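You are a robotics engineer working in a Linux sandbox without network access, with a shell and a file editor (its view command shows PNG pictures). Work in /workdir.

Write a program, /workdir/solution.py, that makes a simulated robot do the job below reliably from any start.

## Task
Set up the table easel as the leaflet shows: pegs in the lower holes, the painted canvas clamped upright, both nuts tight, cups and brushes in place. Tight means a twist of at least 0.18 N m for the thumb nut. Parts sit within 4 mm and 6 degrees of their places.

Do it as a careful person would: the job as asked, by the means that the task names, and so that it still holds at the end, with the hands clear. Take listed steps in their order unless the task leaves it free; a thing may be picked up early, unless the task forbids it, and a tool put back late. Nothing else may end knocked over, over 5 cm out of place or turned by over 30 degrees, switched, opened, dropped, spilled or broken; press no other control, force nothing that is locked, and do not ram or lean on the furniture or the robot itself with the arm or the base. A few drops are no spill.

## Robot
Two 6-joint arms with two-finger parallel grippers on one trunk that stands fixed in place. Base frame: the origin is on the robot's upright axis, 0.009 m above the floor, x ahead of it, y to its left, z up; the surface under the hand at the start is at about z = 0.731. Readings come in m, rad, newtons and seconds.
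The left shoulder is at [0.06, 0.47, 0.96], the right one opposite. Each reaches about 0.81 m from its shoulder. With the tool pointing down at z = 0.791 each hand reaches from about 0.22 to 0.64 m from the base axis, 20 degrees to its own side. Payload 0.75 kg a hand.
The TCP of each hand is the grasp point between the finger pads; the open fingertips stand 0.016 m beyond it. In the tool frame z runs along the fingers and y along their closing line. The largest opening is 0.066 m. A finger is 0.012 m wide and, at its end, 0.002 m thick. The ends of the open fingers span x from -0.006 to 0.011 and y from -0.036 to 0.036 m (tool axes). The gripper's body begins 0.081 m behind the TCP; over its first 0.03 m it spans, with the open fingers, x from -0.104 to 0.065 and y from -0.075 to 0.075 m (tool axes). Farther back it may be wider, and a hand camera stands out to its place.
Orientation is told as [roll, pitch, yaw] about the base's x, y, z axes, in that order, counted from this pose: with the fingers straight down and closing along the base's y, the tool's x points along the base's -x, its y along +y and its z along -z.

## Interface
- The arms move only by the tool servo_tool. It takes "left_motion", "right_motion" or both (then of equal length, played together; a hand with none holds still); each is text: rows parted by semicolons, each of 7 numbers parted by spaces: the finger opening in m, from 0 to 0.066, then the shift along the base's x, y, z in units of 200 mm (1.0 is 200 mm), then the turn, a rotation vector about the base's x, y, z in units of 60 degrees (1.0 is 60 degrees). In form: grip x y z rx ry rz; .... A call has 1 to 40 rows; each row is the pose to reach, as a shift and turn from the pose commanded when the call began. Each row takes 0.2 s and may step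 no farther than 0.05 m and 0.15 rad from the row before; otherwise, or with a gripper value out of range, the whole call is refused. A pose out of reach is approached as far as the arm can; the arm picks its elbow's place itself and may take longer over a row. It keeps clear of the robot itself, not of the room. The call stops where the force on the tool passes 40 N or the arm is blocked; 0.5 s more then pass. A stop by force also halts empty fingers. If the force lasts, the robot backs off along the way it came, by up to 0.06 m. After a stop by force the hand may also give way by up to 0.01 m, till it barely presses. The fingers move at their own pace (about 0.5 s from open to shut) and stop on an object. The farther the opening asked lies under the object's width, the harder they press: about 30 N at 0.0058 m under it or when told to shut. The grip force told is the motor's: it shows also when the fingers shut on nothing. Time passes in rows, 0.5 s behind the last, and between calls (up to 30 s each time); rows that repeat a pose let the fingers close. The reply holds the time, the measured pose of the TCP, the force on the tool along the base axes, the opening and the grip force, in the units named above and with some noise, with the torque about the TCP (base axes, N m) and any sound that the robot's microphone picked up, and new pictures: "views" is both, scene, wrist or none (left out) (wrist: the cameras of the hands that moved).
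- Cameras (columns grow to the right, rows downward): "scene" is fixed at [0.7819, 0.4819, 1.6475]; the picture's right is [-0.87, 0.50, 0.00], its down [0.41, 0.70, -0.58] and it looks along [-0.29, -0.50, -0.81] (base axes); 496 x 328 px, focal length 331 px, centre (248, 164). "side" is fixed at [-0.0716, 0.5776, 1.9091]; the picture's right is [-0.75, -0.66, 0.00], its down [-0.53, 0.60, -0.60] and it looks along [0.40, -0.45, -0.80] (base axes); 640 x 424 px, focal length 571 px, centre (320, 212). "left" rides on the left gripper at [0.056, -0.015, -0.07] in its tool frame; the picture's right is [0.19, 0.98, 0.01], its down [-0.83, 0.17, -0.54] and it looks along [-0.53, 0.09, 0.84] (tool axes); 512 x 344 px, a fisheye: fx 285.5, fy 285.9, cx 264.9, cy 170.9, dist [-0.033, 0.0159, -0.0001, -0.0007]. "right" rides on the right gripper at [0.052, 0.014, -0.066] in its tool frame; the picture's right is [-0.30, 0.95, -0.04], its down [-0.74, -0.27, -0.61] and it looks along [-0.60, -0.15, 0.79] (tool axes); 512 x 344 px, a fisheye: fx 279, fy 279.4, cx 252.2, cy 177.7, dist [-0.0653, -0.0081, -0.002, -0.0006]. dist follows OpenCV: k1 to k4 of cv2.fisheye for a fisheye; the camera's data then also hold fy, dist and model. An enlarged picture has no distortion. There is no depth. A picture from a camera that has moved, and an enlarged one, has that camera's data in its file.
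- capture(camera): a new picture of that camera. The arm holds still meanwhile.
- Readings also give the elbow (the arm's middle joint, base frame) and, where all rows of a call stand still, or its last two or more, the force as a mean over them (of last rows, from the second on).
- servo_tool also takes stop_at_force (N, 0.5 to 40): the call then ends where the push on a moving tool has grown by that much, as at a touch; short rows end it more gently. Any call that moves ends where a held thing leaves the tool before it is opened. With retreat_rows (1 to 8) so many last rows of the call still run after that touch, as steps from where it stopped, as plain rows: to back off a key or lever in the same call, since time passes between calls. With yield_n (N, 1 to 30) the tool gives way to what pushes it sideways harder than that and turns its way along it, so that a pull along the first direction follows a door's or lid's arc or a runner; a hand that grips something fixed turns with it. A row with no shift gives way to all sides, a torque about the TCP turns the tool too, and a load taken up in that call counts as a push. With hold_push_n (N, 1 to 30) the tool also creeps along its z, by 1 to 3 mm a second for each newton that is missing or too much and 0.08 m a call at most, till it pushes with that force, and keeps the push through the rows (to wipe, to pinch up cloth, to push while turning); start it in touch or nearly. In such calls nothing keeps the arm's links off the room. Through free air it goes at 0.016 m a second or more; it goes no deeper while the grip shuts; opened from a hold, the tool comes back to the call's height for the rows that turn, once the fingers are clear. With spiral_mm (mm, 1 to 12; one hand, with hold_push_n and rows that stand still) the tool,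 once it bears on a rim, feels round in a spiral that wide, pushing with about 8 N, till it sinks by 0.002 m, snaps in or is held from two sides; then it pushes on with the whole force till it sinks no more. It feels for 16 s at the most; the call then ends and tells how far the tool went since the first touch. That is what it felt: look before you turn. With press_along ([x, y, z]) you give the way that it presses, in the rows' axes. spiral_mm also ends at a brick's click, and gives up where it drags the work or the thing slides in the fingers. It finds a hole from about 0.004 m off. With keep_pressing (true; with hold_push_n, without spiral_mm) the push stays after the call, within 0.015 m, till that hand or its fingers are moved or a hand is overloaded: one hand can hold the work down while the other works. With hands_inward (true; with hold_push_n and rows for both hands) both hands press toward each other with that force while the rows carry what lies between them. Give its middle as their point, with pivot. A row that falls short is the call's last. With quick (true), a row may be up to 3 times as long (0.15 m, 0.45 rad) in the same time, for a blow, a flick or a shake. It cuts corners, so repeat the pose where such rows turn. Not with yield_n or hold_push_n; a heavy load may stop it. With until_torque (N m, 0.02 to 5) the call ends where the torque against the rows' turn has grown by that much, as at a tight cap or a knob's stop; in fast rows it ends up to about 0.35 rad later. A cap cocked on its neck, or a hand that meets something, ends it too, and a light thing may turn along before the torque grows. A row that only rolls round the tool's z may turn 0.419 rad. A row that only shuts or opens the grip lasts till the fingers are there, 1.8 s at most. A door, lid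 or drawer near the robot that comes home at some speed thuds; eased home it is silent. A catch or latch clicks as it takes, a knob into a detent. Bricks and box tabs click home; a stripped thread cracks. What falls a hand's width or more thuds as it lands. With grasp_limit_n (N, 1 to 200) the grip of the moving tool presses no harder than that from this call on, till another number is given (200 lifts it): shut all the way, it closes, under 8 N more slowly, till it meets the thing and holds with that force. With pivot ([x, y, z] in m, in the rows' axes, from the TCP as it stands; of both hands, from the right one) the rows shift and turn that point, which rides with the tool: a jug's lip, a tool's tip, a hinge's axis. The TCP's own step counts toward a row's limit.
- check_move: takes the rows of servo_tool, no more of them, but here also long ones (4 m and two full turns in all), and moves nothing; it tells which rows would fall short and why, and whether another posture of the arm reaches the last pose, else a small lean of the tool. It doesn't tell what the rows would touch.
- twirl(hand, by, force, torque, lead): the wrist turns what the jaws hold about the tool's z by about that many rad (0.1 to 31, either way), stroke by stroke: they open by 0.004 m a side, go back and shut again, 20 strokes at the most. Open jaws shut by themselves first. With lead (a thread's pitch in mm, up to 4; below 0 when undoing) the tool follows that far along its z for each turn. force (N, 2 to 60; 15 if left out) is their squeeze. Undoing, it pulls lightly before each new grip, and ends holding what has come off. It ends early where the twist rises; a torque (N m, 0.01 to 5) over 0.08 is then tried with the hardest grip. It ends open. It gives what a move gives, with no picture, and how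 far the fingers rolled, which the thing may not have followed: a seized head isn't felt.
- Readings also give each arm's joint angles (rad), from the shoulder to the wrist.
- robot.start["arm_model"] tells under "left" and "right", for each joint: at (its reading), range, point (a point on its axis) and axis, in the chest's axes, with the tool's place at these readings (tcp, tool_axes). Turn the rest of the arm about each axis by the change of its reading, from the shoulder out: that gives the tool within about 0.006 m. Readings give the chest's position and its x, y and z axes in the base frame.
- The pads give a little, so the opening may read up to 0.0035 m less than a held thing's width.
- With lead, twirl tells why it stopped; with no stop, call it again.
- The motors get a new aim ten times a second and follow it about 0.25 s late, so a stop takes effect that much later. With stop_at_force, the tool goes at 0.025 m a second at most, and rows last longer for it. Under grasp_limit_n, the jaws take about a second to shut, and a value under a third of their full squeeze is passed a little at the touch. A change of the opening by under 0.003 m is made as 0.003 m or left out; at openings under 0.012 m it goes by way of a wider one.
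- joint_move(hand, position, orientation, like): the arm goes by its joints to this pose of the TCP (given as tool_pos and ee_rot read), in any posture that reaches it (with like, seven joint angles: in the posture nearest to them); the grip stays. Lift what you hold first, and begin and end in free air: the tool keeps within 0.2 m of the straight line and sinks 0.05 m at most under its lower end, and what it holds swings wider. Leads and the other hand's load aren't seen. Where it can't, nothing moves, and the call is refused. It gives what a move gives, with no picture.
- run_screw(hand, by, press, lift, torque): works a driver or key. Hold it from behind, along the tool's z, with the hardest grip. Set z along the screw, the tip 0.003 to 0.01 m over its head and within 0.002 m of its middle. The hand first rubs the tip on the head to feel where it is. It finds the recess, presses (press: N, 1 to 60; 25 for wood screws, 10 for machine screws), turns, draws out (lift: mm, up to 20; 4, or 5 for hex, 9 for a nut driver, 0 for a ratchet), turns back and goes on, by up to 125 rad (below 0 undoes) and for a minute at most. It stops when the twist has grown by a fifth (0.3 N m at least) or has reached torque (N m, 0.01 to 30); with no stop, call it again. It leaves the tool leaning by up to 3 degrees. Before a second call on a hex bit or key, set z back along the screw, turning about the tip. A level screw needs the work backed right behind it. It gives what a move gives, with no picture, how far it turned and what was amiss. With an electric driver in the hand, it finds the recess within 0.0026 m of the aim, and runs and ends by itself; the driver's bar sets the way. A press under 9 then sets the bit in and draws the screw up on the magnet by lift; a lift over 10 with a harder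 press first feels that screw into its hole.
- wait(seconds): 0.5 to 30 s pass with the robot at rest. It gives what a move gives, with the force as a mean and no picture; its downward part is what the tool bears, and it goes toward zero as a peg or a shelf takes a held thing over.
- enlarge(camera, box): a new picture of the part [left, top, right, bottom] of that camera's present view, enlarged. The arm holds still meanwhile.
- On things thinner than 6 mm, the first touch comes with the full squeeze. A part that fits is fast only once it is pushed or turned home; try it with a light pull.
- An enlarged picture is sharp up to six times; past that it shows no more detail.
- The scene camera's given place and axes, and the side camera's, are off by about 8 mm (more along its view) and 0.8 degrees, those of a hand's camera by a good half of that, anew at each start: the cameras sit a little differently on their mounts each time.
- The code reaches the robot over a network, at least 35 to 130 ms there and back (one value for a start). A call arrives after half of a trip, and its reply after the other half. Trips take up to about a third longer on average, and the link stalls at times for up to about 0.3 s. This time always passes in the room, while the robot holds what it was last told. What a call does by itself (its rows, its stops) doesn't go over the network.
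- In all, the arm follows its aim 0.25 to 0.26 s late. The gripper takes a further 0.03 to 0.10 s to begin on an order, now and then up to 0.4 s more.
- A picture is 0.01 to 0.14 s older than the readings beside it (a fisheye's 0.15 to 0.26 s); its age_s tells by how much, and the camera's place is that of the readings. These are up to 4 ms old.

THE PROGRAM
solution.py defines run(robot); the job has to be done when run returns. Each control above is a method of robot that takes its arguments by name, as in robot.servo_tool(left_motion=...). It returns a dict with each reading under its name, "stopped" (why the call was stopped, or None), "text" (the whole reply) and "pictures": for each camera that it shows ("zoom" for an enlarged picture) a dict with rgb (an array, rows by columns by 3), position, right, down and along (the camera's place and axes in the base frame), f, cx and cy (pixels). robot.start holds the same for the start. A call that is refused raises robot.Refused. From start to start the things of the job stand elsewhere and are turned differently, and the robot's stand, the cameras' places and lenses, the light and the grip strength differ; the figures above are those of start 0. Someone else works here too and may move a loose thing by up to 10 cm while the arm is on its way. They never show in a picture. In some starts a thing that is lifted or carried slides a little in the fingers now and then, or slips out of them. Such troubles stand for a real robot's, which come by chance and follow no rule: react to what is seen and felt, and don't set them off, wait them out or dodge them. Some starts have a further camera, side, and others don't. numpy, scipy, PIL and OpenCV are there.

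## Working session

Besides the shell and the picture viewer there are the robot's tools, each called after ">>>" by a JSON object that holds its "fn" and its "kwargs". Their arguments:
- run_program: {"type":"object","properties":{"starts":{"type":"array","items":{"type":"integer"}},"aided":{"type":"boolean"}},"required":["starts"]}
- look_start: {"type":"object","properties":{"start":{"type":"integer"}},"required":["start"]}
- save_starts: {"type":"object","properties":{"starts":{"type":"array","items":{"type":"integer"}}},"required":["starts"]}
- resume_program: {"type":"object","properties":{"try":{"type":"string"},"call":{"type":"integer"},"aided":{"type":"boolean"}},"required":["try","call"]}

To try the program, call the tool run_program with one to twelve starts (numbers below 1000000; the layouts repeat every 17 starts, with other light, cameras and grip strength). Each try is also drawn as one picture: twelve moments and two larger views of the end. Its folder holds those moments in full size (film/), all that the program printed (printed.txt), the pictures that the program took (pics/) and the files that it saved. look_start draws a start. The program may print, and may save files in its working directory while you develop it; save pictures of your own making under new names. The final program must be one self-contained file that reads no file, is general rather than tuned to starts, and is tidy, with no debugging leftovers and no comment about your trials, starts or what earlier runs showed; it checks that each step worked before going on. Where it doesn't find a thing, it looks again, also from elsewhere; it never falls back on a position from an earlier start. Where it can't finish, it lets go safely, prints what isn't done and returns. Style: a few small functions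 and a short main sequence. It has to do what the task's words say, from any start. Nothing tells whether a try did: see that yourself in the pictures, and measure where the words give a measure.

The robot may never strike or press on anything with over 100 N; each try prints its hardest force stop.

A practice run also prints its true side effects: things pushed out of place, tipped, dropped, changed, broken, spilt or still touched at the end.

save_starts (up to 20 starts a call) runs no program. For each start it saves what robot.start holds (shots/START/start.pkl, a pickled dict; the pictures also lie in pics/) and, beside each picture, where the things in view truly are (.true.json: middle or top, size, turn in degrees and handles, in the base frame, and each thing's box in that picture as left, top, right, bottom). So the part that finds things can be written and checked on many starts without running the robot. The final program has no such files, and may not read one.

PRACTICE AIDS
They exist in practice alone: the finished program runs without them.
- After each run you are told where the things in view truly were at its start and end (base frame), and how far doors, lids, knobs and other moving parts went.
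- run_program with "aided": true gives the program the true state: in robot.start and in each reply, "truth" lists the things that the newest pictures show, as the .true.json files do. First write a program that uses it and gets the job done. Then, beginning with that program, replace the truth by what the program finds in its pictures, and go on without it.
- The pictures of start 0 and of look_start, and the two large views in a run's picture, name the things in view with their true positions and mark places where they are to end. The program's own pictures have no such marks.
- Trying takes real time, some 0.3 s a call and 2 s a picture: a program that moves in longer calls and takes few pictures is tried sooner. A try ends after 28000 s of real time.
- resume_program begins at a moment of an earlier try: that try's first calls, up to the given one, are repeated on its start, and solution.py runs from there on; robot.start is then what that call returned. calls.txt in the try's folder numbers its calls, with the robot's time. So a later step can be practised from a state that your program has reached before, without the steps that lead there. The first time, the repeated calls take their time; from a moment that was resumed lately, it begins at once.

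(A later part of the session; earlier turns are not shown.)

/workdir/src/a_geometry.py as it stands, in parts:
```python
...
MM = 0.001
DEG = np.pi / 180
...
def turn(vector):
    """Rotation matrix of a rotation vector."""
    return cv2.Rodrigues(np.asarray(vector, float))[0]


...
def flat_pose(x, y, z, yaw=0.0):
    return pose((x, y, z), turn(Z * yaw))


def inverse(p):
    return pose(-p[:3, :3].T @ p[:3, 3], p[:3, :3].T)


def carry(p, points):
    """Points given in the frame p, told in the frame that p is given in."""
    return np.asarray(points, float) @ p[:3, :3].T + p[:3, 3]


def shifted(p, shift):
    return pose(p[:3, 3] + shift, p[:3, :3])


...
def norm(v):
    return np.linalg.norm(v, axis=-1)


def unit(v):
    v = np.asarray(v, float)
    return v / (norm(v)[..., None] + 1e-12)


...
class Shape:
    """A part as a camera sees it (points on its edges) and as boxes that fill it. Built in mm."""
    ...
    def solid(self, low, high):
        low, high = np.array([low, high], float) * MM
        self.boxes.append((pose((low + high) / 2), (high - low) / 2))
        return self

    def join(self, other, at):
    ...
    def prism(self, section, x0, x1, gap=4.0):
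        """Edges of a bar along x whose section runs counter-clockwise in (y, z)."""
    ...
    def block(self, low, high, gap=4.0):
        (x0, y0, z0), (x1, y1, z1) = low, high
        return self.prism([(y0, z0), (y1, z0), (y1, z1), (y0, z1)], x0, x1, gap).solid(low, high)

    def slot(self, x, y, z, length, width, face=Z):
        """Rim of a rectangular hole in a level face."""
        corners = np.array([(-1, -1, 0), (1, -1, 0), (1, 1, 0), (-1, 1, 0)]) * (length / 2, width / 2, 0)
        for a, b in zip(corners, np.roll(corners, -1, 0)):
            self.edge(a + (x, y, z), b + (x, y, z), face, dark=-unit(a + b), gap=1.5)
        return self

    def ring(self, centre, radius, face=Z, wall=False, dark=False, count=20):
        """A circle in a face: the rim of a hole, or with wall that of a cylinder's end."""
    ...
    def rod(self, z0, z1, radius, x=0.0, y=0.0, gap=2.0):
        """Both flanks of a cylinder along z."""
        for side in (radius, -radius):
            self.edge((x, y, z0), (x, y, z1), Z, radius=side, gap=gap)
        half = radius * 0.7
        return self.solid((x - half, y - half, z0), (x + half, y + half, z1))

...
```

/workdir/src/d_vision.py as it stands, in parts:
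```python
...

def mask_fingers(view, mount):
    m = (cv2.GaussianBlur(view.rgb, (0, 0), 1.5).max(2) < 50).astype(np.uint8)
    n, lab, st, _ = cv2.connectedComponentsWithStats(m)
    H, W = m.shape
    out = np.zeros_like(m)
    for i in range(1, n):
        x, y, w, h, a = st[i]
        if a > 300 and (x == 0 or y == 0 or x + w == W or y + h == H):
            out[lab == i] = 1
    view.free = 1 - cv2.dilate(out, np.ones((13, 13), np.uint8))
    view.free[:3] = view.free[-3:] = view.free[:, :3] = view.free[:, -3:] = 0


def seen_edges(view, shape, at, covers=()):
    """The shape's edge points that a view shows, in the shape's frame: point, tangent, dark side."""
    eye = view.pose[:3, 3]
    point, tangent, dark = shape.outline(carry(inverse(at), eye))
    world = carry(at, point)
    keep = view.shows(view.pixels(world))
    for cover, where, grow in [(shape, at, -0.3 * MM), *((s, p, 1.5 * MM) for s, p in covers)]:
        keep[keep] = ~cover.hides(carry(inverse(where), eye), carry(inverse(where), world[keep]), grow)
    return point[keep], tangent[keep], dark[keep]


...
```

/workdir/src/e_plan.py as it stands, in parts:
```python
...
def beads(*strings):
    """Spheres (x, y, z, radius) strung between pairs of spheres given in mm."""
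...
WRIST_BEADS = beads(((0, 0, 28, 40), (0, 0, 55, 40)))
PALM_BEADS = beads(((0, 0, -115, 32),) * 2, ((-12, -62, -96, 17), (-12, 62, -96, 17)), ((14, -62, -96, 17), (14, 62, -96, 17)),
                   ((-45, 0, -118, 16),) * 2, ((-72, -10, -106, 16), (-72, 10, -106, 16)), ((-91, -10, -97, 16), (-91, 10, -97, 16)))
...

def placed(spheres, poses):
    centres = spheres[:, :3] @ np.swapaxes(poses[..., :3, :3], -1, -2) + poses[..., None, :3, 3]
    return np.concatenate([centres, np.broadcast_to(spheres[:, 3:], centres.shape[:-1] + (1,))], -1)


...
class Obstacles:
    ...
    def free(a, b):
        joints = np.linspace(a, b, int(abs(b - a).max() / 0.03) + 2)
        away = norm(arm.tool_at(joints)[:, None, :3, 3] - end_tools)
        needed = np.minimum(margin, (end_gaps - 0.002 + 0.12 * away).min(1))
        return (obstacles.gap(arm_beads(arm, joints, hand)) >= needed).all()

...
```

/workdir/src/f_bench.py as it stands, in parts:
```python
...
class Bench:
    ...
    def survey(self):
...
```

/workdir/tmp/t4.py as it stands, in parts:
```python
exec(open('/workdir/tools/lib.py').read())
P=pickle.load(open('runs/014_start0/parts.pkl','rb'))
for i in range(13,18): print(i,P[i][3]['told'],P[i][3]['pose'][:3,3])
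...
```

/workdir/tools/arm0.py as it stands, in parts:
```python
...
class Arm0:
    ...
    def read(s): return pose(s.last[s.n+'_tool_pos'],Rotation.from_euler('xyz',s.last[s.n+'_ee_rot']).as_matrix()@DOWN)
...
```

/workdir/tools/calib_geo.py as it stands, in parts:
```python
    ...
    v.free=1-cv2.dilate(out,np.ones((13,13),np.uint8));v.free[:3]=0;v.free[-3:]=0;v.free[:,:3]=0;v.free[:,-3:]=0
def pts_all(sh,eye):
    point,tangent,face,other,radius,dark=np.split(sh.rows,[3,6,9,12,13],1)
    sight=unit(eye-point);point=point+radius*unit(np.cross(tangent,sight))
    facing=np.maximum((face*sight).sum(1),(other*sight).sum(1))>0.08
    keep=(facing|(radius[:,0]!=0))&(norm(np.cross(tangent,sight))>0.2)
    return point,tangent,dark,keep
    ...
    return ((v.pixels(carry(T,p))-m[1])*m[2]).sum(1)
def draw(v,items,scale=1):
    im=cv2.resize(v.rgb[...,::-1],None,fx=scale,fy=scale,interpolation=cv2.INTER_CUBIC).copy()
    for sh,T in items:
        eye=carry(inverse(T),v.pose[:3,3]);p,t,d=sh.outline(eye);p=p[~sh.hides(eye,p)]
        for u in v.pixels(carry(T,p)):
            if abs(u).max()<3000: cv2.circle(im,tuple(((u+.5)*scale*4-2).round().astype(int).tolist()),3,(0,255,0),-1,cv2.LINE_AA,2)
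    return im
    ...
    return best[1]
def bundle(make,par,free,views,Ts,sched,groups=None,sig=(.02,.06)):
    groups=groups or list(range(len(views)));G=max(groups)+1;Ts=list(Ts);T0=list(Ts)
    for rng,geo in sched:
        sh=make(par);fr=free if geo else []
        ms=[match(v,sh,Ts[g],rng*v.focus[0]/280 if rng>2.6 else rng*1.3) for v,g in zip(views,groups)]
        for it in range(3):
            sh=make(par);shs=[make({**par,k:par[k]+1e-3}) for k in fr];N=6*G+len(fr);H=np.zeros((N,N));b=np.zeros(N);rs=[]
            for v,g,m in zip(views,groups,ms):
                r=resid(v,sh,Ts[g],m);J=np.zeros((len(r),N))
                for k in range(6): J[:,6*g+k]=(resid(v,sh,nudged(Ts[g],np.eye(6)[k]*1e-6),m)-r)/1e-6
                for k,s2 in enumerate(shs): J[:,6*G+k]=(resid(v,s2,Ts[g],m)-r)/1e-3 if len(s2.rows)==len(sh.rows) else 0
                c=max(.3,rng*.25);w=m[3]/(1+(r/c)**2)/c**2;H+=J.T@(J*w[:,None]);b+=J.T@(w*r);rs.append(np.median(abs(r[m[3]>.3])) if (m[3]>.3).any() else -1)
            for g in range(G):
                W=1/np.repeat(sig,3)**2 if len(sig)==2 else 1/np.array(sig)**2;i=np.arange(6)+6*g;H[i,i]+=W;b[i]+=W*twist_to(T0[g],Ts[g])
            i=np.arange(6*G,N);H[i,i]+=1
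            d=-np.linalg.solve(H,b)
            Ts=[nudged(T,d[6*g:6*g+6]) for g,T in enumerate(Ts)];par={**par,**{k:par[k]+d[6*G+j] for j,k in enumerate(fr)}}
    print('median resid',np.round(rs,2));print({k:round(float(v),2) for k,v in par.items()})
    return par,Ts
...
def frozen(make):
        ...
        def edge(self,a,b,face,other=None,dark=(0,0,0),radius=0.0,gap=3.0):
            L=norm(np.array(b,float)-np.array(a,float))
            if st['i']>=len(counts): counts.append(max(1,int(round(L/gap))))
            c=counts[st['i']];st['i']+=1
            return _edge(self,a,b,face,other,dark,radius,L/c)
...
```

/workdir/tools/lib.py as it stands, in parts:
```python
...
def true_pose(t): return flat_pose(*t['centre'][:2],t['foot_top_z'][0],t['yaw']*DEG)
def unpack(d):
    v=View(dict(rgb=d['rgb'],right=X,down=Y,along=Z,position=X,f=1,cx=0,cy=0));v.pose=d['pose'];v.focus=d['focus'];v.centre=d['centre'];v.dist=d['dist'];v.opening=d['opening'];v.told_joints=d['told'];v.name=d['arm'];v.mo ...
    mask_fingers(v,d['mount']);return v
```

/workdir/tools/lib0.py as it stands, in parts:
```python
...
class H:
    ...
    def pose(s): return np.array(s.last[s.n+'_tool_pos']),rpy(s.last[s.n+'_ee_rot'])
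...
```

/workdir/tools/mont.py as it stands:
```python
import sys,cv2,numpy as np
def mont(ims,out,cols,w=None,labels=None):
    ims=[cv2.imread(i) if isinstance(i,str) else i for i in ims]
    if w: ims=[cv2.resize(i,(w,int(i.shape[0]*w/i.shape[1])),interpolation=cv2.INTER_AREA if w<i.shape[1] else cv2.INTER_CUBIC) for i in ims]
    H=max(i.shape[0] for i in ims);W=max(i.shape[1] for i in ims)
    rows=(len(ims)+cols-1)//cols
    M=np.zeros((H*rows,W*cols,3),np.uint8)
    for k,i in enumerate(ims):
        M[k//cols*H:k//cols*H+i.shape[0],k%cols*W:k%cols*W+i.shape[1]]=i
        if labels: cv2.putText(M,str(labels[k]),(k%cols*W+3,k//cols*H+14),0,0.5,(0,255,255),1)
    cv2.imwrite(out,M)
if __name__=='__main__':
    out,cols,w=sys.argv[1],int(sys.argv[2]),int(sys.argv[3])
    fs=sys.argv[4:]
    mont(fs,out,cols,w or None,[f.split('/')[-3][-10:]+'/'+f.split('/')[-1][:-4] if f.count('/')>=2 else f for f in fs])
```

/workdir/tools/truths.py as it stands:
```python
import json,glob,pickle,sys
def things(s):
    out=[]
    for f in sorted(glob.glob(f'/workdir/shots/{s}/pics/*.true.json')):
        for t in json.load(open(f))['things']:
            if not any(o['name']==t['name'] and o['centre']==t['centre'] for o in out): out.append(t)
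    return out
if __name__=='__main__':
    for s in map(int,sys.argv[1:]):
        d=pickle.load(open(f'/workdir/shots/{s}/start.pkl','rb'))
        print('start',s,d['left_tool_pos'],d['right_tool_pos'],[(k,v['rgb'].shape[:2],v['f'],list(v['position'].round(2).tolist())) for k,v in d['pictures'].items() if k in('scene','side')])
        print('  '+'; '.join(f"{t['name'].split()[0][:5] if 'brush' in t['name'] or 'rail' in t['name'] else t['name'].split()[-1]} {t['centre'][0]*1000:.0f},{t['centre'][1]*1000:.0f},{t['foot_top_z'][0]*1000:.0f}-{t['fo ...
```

View /workdir/tmp/m.png

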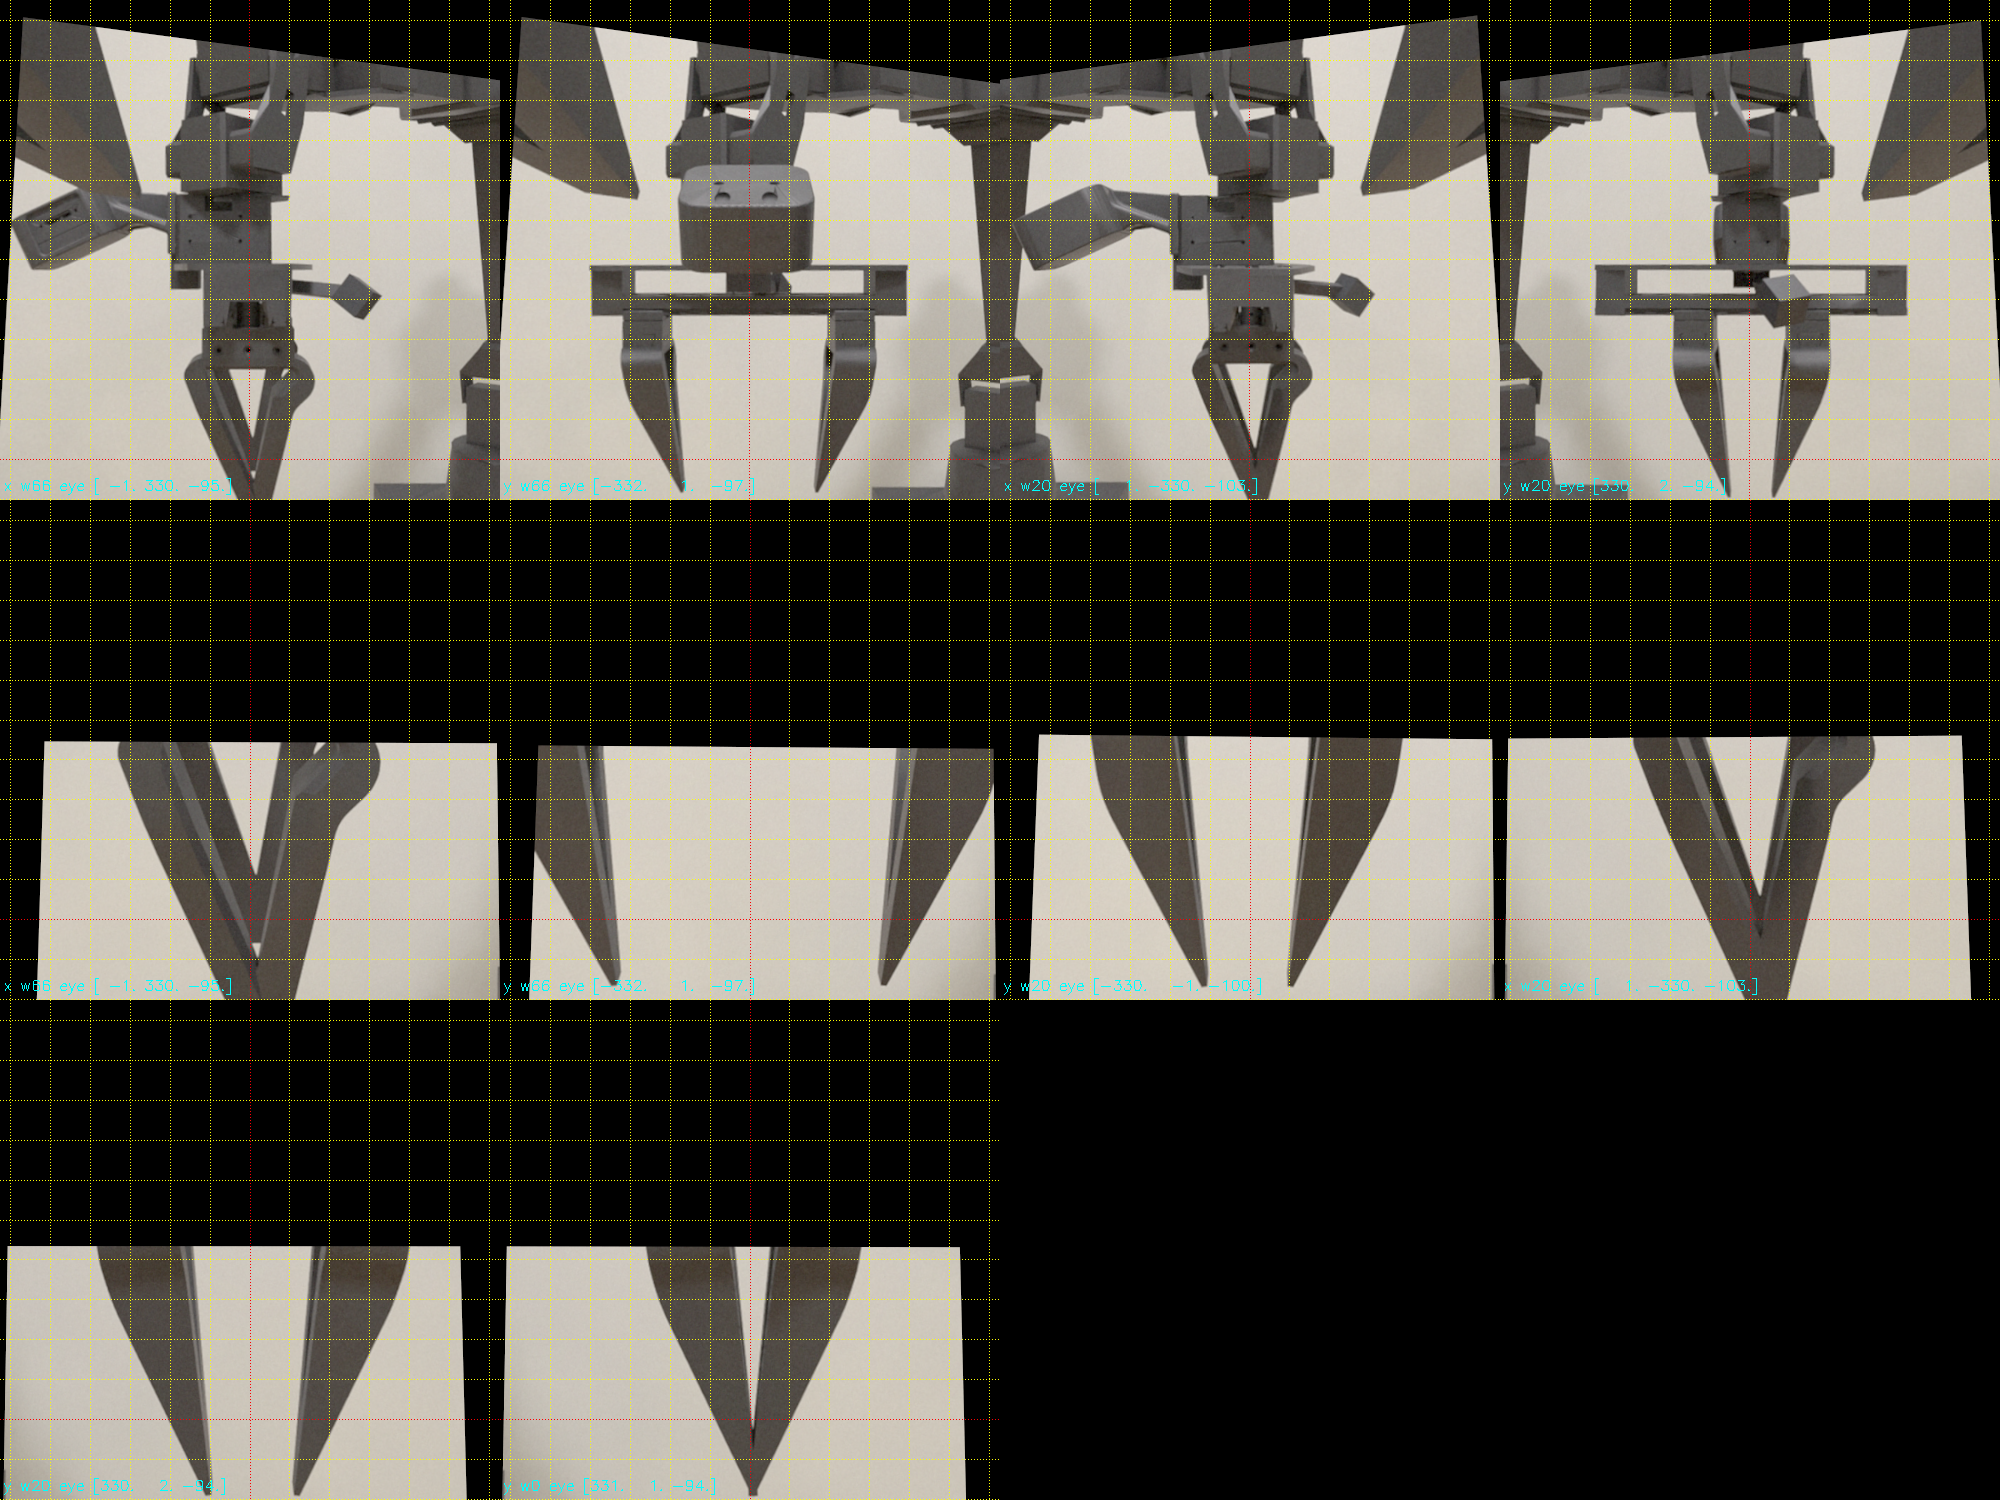

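```bash
cd /workdir && python - <<'EOF'
import re
s=open('src/d_vision.py').read()
a=s.index('def mask_fingers');b=s.index('def seen_edges')
s=s[:a]+'''FINGER_SECTIONS = [(16, -6.5, 9.5, 0, 1.5), (-26, -22, 21, 2.5, 20), (-36, -27, 30, 3.5, 24), (-48, -28, 29, 4.5, 26),
                   (-66, -22, 22, 6, 27)]       # z, least and greatest x, least and greatest y from the pad


def mask_fingers(view, mount):
    """Mark the hand's own fingers and the picture's dark rim as showing nothing."""
    tool = view.pose @ inverse(mount)
    for side in (1, -1):
        rings = [np.array([(x, side * (y + view.opening / 2 / MM), z + 1.5) for x in (x0 - 1.5, x1 + 1.5) for y in (y0 - 1.5, y1 + 1.5)])
                 for z, x0, x1, y0, y1 in FINGER_SECTIONS]
        for near, far in zip(rings, rings[1:]):
            pixels = view.pixels(carry(tool, np.linspace(near, far, 6).reshape(-1, 3) * MM))
            cv2.fillConvexPoly(view.free, cv2.convexHull(np.clip(pixels, -3e4, 3e4).astype(np.int32)), 0)
    view.free[:3] = view.free[-3:] = view.free[:, :3] = view.free[:, -3:] = 0
    if view.dist is not None:
        off = norm(np.dstack(np.meshgrid(*map(np.arange, view.size))) - view.centre)
        view.free[off > 0.88 * view.focus[0]] = 0


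'''+s[b:]
open('src/d_vision.py','w').write(s)
s=open('src/e_plan.py').read()
a=s.index('PALM_BEADS');b=s.index('def placed')
s=s[:a]+'''PALM_BEADS = beads(((-22, 0, -113, 23), (-2, 0, -113, 23)), ((-9, -67, -86, 14), (-9, 67, -86, 14)),
                   ((9, -67, -86, 14), (9, 67, -86, 14)), ((-30, 0, -93, 11),) * 2, ((22, -15, -94, 11), (22, 15, -94, 11)),
                   ((-73, -12, -121, 16), (-73, 12, -121, 16)), ((-96, -13, -110, 16), (-96, 13, -110, 16)))
FINGER_BEADS = beads(((-4, 1.5, 13.5, 2.8), (-16, 11, -28, 10)), ((7, 1.5, 13.5, 2.8), (16, 11, -28, 10)),
                     ((1.5, 1.5, 13.5, 2.8),) * 2, ((-16, 15, -42, 14), (18, 15, -42, 14)), ((-10, 16, -62, 15), (10, 16, -62, 15)))


def hand_beads(arm, opening):
    finger = FINGER_BEADS + (0, opening / 2, 0, 0)
    camera = np.r_[arm.told_mount[:3, 3] - Z * 14 * MM, 13 * MM]
    return np.vstack([PALM_BEADS, camera, finger, finger * (1, -1, 1, 1)])


'''+s[b:]
open('src/e_plan.py','w').write(s)
EOF
cat > tmp/t5.py <<'EOF'
exec(open('/workdir/tools/lib.py').read())
src=open('tools/calib_geo.py').read();exec(src[src.index('def pts_all'):src.index('def draw')]);exec(src[src.index('def bundle'):])
P=pickle.load(open('runs/014_start0/parts.pkl','rb'));ims=[]
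def cone(s,z0,z1,r0,r1,n=6):
    for k in range(n):
        z=z0+(z1-z0)*(k+.5)/n;r=r0+(r1-r0)*(k+.5)/n
        for sd in(r,-r): s.edge((0,0,z-.1),(0,0,z+.1),Z,radius=sd)
    h=min(r0,r1)*.7;return s.solid((-h,-h,z0),(h,h,z1))
def peg(p):
    s=Shape().rod(p['z1']+1,p['z2'],p['R'],gap=1).ring((0,0,p['z3']),p['rt'],wall=True).ring((0,0,p['z1']),p['R'],-Z,wall=True)
    s.rod(8,p['z1'],p['r'],gap=1);cone(s,1,5,p['r0'],p['r1'],4);return s.ring((0,0,0),p['rf'],-Z,wall=True)
def nut(p):
    s=Shape();c=[(p['R']*np.cos(a),p['R']*np.sin(a)) for a in (np.arange(12)*30+p['a'])*DEG]
    s.join(Shape().prism(c,p['z1'],p['z2'],2),pose((0,0,0),turn(-Y*np.pi/2)))
    return s.ring((0,0,p['z2']),p['r'],dark=True).solid((-9,-9,p['z1']),(9,9,p['z2']))
def cup(p):
    s=Shape().ring((0,0,p['h']),p['R'],wall=True,count=40).ring((0,0,p['z0']),p['rb'],-Z,wall=True,count=40);return cone(s,4,34,p['r0'],p['r1'],15)
def brush(p):
    s=Shape();cone(s,3,20,p['r0'],p['r1']);cone(s,20,45,p['r1'],p['r2']);cone(s,45,p['z1'],p['r2'],p['r3']);cone(s,p['z1']+8,p['h']-14,p['r4'],p['r4'])
    return s.ring((0,0,p['h']),p['r5'],wall=True).ring((0,0,p['z1']),p['r3'],-Z,wall=True)
def upright(p):
    s=Shape().block((-p['a']/2,-p['b']/2,0),(p['a']/2,p['b']/2,p['h1']),3).block((-p['a2']/2,-p['b2']/2,p['h2']-.1),(p['a2']/2,p['b2']/2,p['h2']),3).rod(p['h2']+1,232,p['rs'],gap=1).ring((0,0,p['h']),p['rt'],wall=True)
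    for z in('z1','z2'):
        for sd in(1,-1): s.ring((0,sd*p['b']/2,p[z]),p['rh'],Y*sd,dark=True)
    return s
def cross(p): 
    s=Shape().block((-p['L']/2,-p['w']/2,p['z0']),(p['L']/2,p['w']/2,p['h']),3)
    for x in(-60,60): s.slot(x,0,p['h'],p['l'],p['d'])
    return s
def ledge(p):
    s=Shape().prism([(-p['w']/2,0),(p['w']/2,0),(p['w']/2,p['h']),(p['ly'],p['h']),(p['ly'],p['H']),(-p['w']/2,p['H'])],-p['L']/2,p['L']/2,3).solid((-88,-23.9,0),(88,23.9,p['h'])).solid((-88,-23.9,0),(88,p['ly'],p['H']))
    for x in(-60,60): s.slot(x,p['y'],p['h'],p['l'],p['d'])
    return s
def clamp(p):
    w=p['w']/2;s=Shape().prism([(-w,0),(p['ly'],0),(p['ly'],p['u']),(p['by'],p['u']),(p['by'],p['bz']),(w,p['bz']),(w,p['h']),(-w,p['h'])],-p['L']/2,p['L']/2,3).solid((-88,-w,p['u']),(88,w,p['h'])).solid((-88,-w,0),(88,p['ly'],8)).solid((-88,p['by'],0),(88,w,8))
    for x in(-60,60): s.slot(x,p['y'],p['h'],p['l'],p['d'])
    return s
def head(p):
    s=Shape().block((-p['L']/2,-p['w']/2,0),(p['L']/2,p['w']/2,p['h']),3)
    for x in(-60,60): s.ring((x,0,p['h']),p['r'],dark=True)
    return s
def canvas(p): return Shape().block((-p['L']/2,-p['w']/2,12),(p['L']/2,p['w']/2,p['h']),5)
def do(make,par,idx,fixed=(),flip=False,sched=None):
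    vs=[unpack(P[i][3]) for i in idx];T=P[idx[0]][2]@flat_pose(0,0,0,np.pi*flip);m=frozen(make);print(P[idx[0]][0])
    import io,contextlib
    with contextlib.redirect_stdout(io.StringIO()): par,Ts=bundle(m,par,[k for k in par if k not in fixed],vs,[T],sched or [(5,0),(4,1),(3,1),(3,1),(2.7,1)],[0]*len(vs),sig=(.003,.003,.0003,.001,.001,.05))
    par,Ts=bundle(m,par,[k for k in par if k not in fixed],vs,Ts*len(vs),[(2.7,1),(2.6,1),(2.6,1),(2.6,1),(2,1)],sig=(.0004,.002))
    ims.extend(draw(v,[(m(par),T)]) for v,T in list(zip(vs,Ts))[:2] );return par
if __name__=='__main__':
  do(peg,dict(z1=16,z2=32,z3=34,R=7,rt=5,r=3,r0=2.4,r1=2.8,rf=2),[0,1,2,3])
  do(nut,dict(R=13.5,a=0,z1=4,z2=15,r=3),[4,5,6,7])
  do(cup,dict(h=37.5,R=17,rb=15,z0=1,r0=15.5,r1=16.2),[8,9,10,11])
  for idx,h,r in(([12,13,14],121,8),([15,16],111,6.5),([17,18,19],101,5.5)): do(brush,dict(r0=4.7,r1=5.2,r2=5.5,r3=5.2,r4=r,r5=r,z1=h-36,h=h),idx)
  do(upright,dict(a=18,b=14,h1=208,h2=213,a2=13,b2=9,rs=3,h=235,rt=2.2,z1=58,z2=92,rh=3.2),[25,28,24,26,27],sched=[(8,0),(8,1),(6,1),(4,1),(3,1)])
  do(cross,dict(L=176,w=28,h=14,z0=0,l=19,d=15),range(35,39),['z0'])
  do(ledge,dict(L=176,w=48,h=14,H=21,ly=-17,y=10,l=19,d=15),[41,40,39,42,43])
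  do(clamp,dict(L=176,w=45,h=20,u=6,ly=-17,by=18,bz=0,y=8,l=19,d=15),[44,48,45,46,47])
  do(head,dict(L=156,w=22,h=12,r=4),range(50,54))
  do(canvas,dict(L=150,w=12,h=100),[21,22,20])
  mont(ims,'tmp/m.png',6,330)
EOF
python tmp/t5.py
```

```text
rest peg
median resid [0.44 0.12 0.18 0.35]
{'z1': 15.25, 'z2': 32.16, 'z3': 33.93, 'R': 6.97, 'rt': 5.48, 'r': 3.0, 'r0': 2.71, 'r1': 2.92, 'rf': 2.71}
thumb nut
median resid [0.14 0.11 0.14 0.12]
{'R': 13.54, 'a': -0.02, 'z1': 2.58, 'z2': 13.66, 'r': 3.29}
dipper cup
median resid [0.11 0.2  0.18 0.13]
{'h': 37.2, 'R': 17.41, 'rb': 16.26, 'z0': -0.36, 'r0': 16.8, 'r1': 16.79}
blue stencil brush
median resid [0.16 0.21 0.14]
{'r0': 6.01, 'r1': 5.89, 'r2': 5.93, 'r3': 5.99, 'r4': 7.98, 'r5': 8.62, 'z1': 84.12, 'h': 120.24}
green stencil brush
median resid [0.17 0.16]
{'r0': 6.05, 'r1': 5.92, 'r2': 5.91, 'r3': 6.11, 'r4': 6.51, 'r5': 7.13, 'z1': 73.94, 'h': 109.94}
yellow stencil brush
median resid [0.23 0.16 0.17]
{'r0': 6.07, 'r1': 6.0, 'r2': 5.93, 'r3': 6.11, 'r4': 4.99, 'r5': 5.68, 'z1': 63.28, 'h': 99.49}
easel upright
median resid [0.14 0.32 0.12 0.19 0.19]
{'a': 17.46, 'b': 13.78, 'h1': 209.59, 'h2': 213.2, 'a2': 13.39, 'b2': 8.83, 'rs': 2.98, 'h': 233.75, 'rt': 1.99, 'z1': 58.09, 'z2': 97.75, 'rh': 2.85}
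cross rail
median resid [0.39 0.22 0.21 0.2 ]
{'L': 175.42, 'w': 28.12, 'h': 13.7, 'z0': 0.0, 'l': 19.56, 'd': 15.63}
picture ledge
median resid [0.28 0.19 0.26 0.22 0.21]
{'L': 175.53, 'w': 47.89, 'h': 13.72, 'H': 20.57, 'ly': -13.92, 'y': 10.0, 'l': 19.67, 'd': 15.61}
top clamp
median resid [0.33 0.2  0.16 0.19 0.2 ]
{'L': 175.64, 'w': 44.69, 'h': 19.71, 'u': 6.14, 'ly': -16.18, 'by': 16.68, 'bz': -0.06, 'y': 6.46, 'l': 19.76, 'd': 15.67}
head rail
median resid [0.17 0.2  0.23 0.2 ]
{'L': 155.71, 'w': 21.61, 'h': 11.67, 'r': 4.43}
painted canvas
median resid [0.26 0.39 0.16]
{'L': 148.64, 'w': 12.01, 'h': 100.29}
```

View /workdir/tmp/m.png

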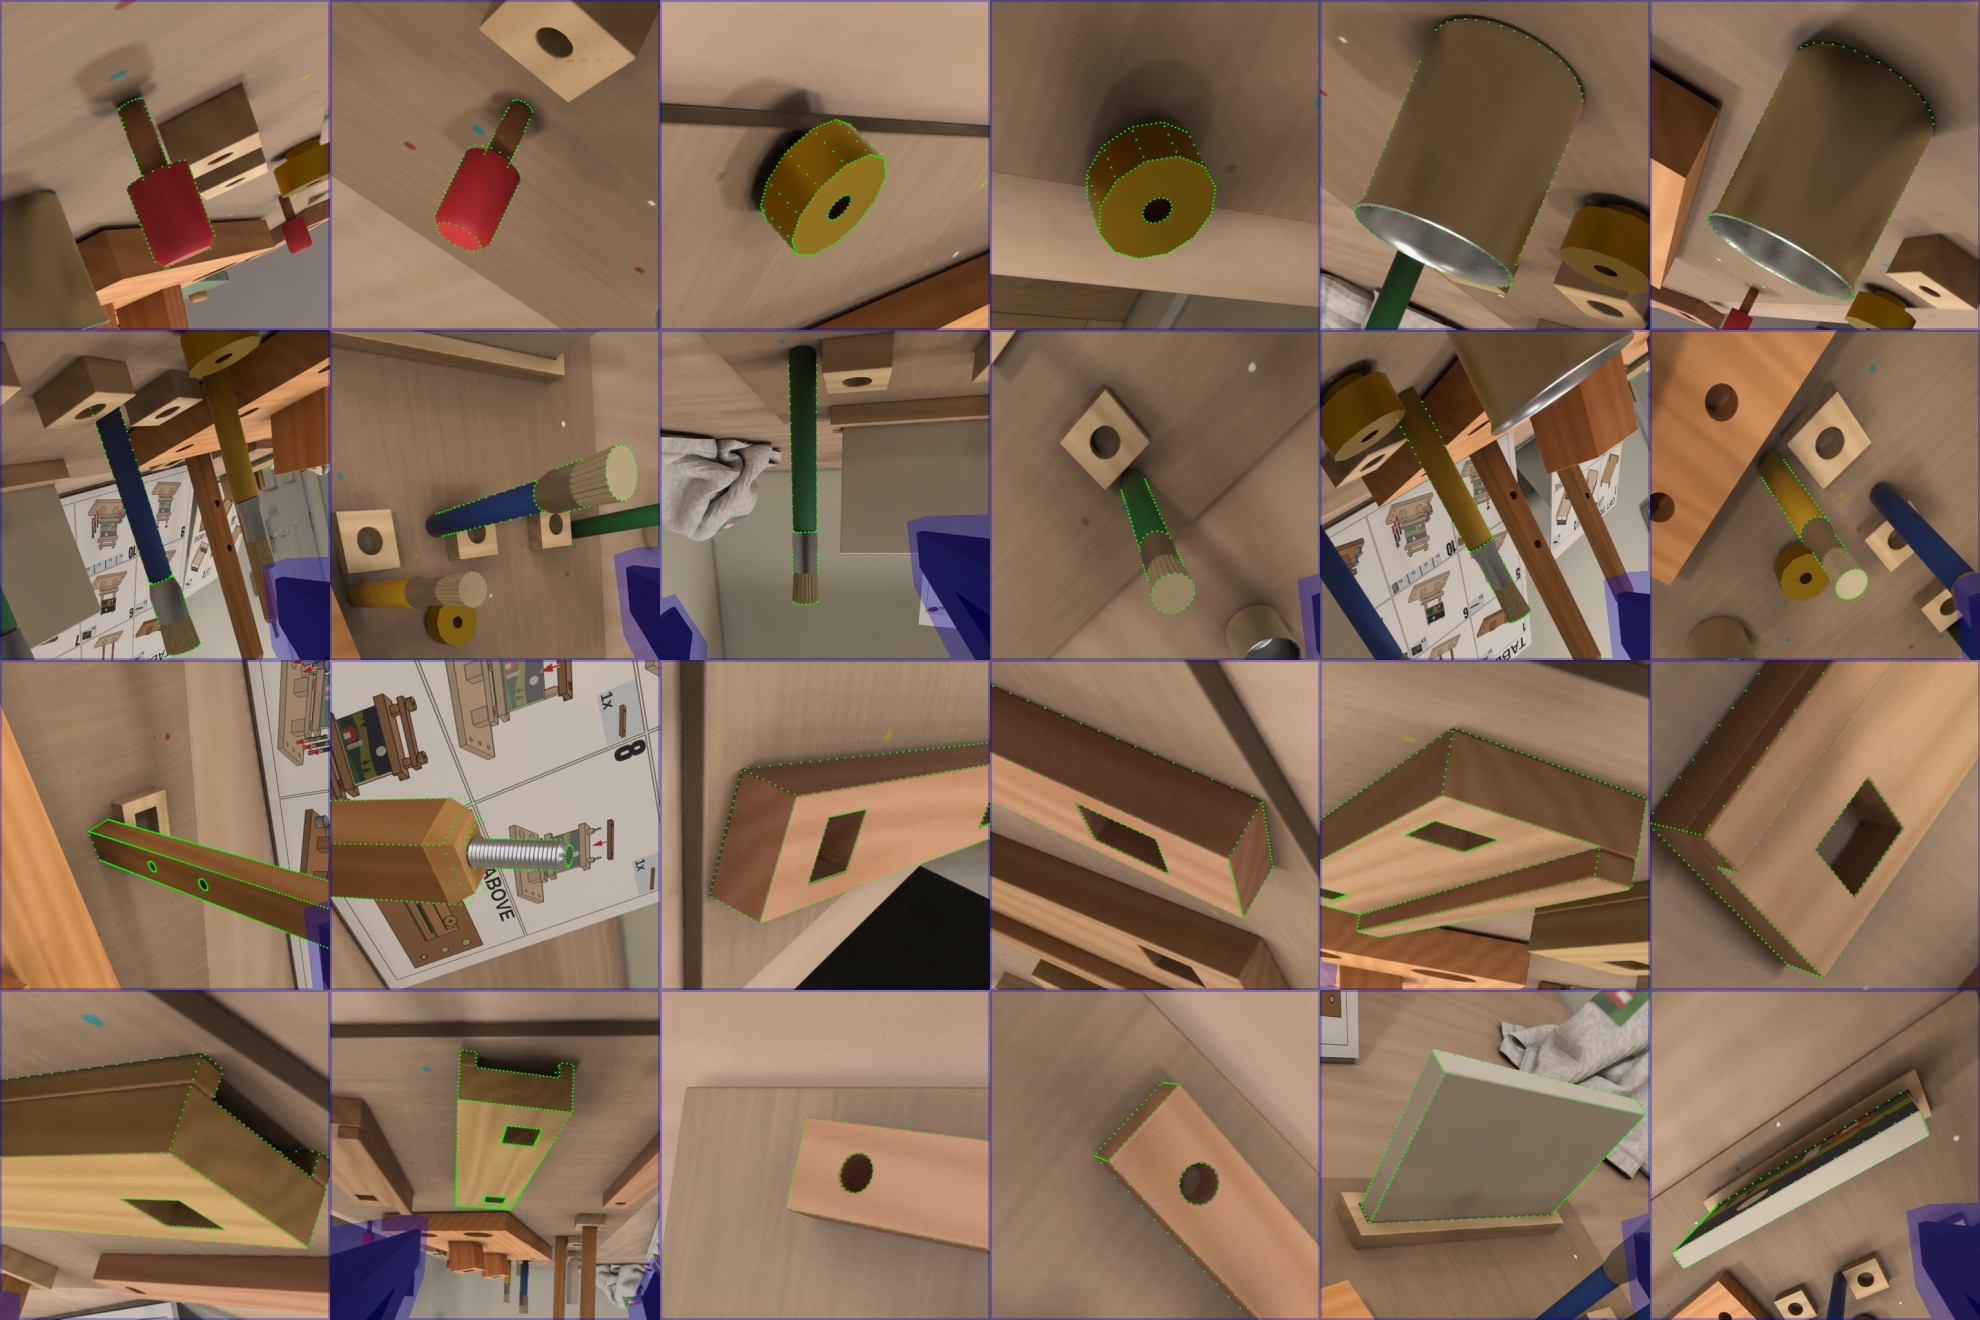

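```bash
cd /workdir && cat > src/b_parts.py <<'EOF'


# ---------------------------------------------------------------- the kit (mm)
# A part's frame: x along the easel toward its brush end, y toward its back, z up from the part's foot.

FEET, PLATE, SOCKET_HEIGHT = 1.3, 20.2, 38
SOCKETS = [pose(np.array([x, -5.6, PLATE]) * MM, turn(-X * 10 * DEG)) for x in (-60, 60)]
CUP_PLACES = [(-122, -35), (-122, 35)]
BRUSH_PLACES = {"yellow brush": (126, -46), "green brush": (126, 0), "blue brush": (126, 46)}
PEG_HOLES, SHOULDER, STUD_TIP = (59, 99), 214, 235


def base_shape():
    shape = Shape().block((-148, -75, 0), (148, 75, PLATE), gap=5)
    socket = Shape().prism([(-16.8, -3), (16.8, 3), (16.8, SOCKET_HEIGHT), (-16.8, SOCKET_HEIGHT)], -18.85, 18.85, 3)
    socket.solid((-18.85, -16.8, 0), (18.85, 16.8, SOCKET_HEIGHT)).slot(0, 0, SOCKET_HEIGHT, 18.2, 14.1)
    for place in SOCKETS:
        shape.join(socket, place)
    for place in CUP_PLACES:
        shape.ring((*place, PLATE), 17.0, dark=True, count=40)
    for place in BRUSH_PLACES.values():
        shape.ring((*place, PLATE), 5.9, dark=True)
    return shape


def upright_shape():
    shape = Shape().block((-8.9, -6.9, 0), (8.9, 6.9, 206), 3).rod(SHOULDER + 1, STUD_TIP - 2, 3, gap=1.5)
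    shape.slot(0, 0, SHOULDER, 13.2, 9, dark=False).ring((0, 0, STUD_TIP), 2, wall=True, count=10)
    for height in PEG_HOLES:
        for side in (1, -1):
            shape.ring((0, 6.9 * side, height), 2.9, Y * side, dark=True)
    return shape


def rail_shape(section, solids, holes_at, top):
    shape = Shape().prism(section, -87.8, 87.8, 3)
    for y0, y1, z0, z1 in solids:
        shape.solid((-87.8, y0, z0), (87.8, y1, z1))
    return shape.slot(-60, holes_at, top, 19.6, 15.6).slot(60, holes_at, top, 19.6, 15.6)


def head_rail_shape():
    shape = Shape().block((-77.9, -10.9, 0), (77.9, 10.9, 11.9), 3)
    return shape.ring((-60, 0, 11.9), 4.45, dark=True).ring((60, 0, 11.9), 4.45, dark=True)


def peg_shape():
    shape = Shape().rod(3, 16, 3, gap=1).rod(16.5, 32, 7, gap=1)
    return shape.ring((0, 0, 0), 2.5, -Z, True, count=10).ring((0, 0, 16), 7, -Z, True).ring((0, 0, 34), 5.5, Z, True)


def nut_shape():
    corners = [(13.5 * np.cos(angle), 13.5 * np.sin(angle)) for angle in np.arange(12) * 30 * DEG]
    shape = Shape().join(Shape().prism(corners, 4, 15, 4), pose(axes=turn(-Y * 90 * DEG)))
    return shape.ring((0, 0, 15), 3.3, dark=True).solid((-9.3, -9.3, 0), (9.3, 9.3, 15))


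def cup_shape():
    shape = Shape().rod(3, 35, 16.8).ring((0, 0, 0.7), 16.3, -Z, True, count=40)
    return shape.ring((0, 0, 38), 17.4, Z, True, count=40)


def brush_shape(height, radius):
    shape = Shape().rod(3, height - 37, 6).rod(height - 28, height - 14, radius).ring((0, 0, 0.5), 5.5, -Z, True)
    shape.ring((0, 0, height - 36), 6, -Z, True).ring((0, 0, height), radius + 0.6, Z, True)
    return shape.solid((-0.7 * radius, -0.7 * radius, height - 37), (0.7 * radius, 0.7 * radius, height))


BASE = base_shape()
SHAPES = {
    "upright": upright_shape(),
    "cross rail": rail_shape([(-14, 0), (14, 0), (14, 13.9), (-14, 13.9)], [(-14, 14, 0, 13.9)], 0, 13.9),
    "ledge": rail_shape([(-24, 0), (24, 0), (24, 13.9), (-14, 13.9), (-14, 20.8), (-24, 20.8)],
                        [(-24, 24, 0, 13.9), (-24, -14, 0, 20.8)], 10, 13.9),
    "clamp": rail_shape([(-22.4, 0), (-16.4, 0), (-16.4, 6), (16.5, 6), (16.5, 0), (22.4, 0), (22.4, 19.9), (-22.4, 19.9)],
                        [(-22.4, 22.4, 6, 19.9), (-22.4, -16.4, 0, 8), (16.5, 22.4, 0, 8)], 6.5, 19.9),
    "head rail": head_rail_shape(),
    "peg": peg_shape(),
    "canvas": Shape().block((-74.8, -6, 0), (74.8, 6, 100), 3),
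    "nut": nut_shape(),
    "cup": cup_shape(),
    "yellow brush": brush_shape(101, 5),
    "green brush": brush_shape(111, 6.5),
    "blue brush": brush_shape(121, 8),
}
EOF
python - <<'EOF'
s=open('/workdir/src/a_geometry.py').read()
s=s.replace('''    def slot(self, x, y, z, length, width, face=Z):
        """Rim of a rectangular hole in a level face."""''','''    def slot(self, x, y, z, length, width, dark=True):
        """A rectangle in a level face: the rim of a hole, unless it isn't dark inside."""''').replace("face, dark=-unit(a + b), gap=1.5)","Z, dark=-unit(a + b) * dark, gap=1.5)")
open('/workdir/src/a_geometry.py','w').write(s)
EOF
cat >> tools/lib.py <<'EOF'
def kind_of(n): return {'easel upright':'upright','rest peg':'peg','picture ledge':'ledge','top clamp':'clamp','painted canvas':'canvas','dipper cup':'cup','thumb nut':'nut','easel base':'base'}.get(n,n.replace('stencil ',''))
EOF
cat > tmp/t6.py <<'EOF'
exec(open('/workdir/tools/lib.py').read())
from truths import things
d=pickle.load(open('runs/013_start8/survey.pkl','rb'));tr=things(8);W=shifted(d['base'],-Z*FEET*MM)@inverse(true_pose(tr[0]))
items=[(SHAPES[kind_of(t['name'])],W@true_pose(t)) for t in tr[1:]]
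mont([draw(unpack(v),items[:0]) for v in d['views']],'tmp/m.png',4,480)
EOF
python tmp/t6.py
```

```text
(no output)
```

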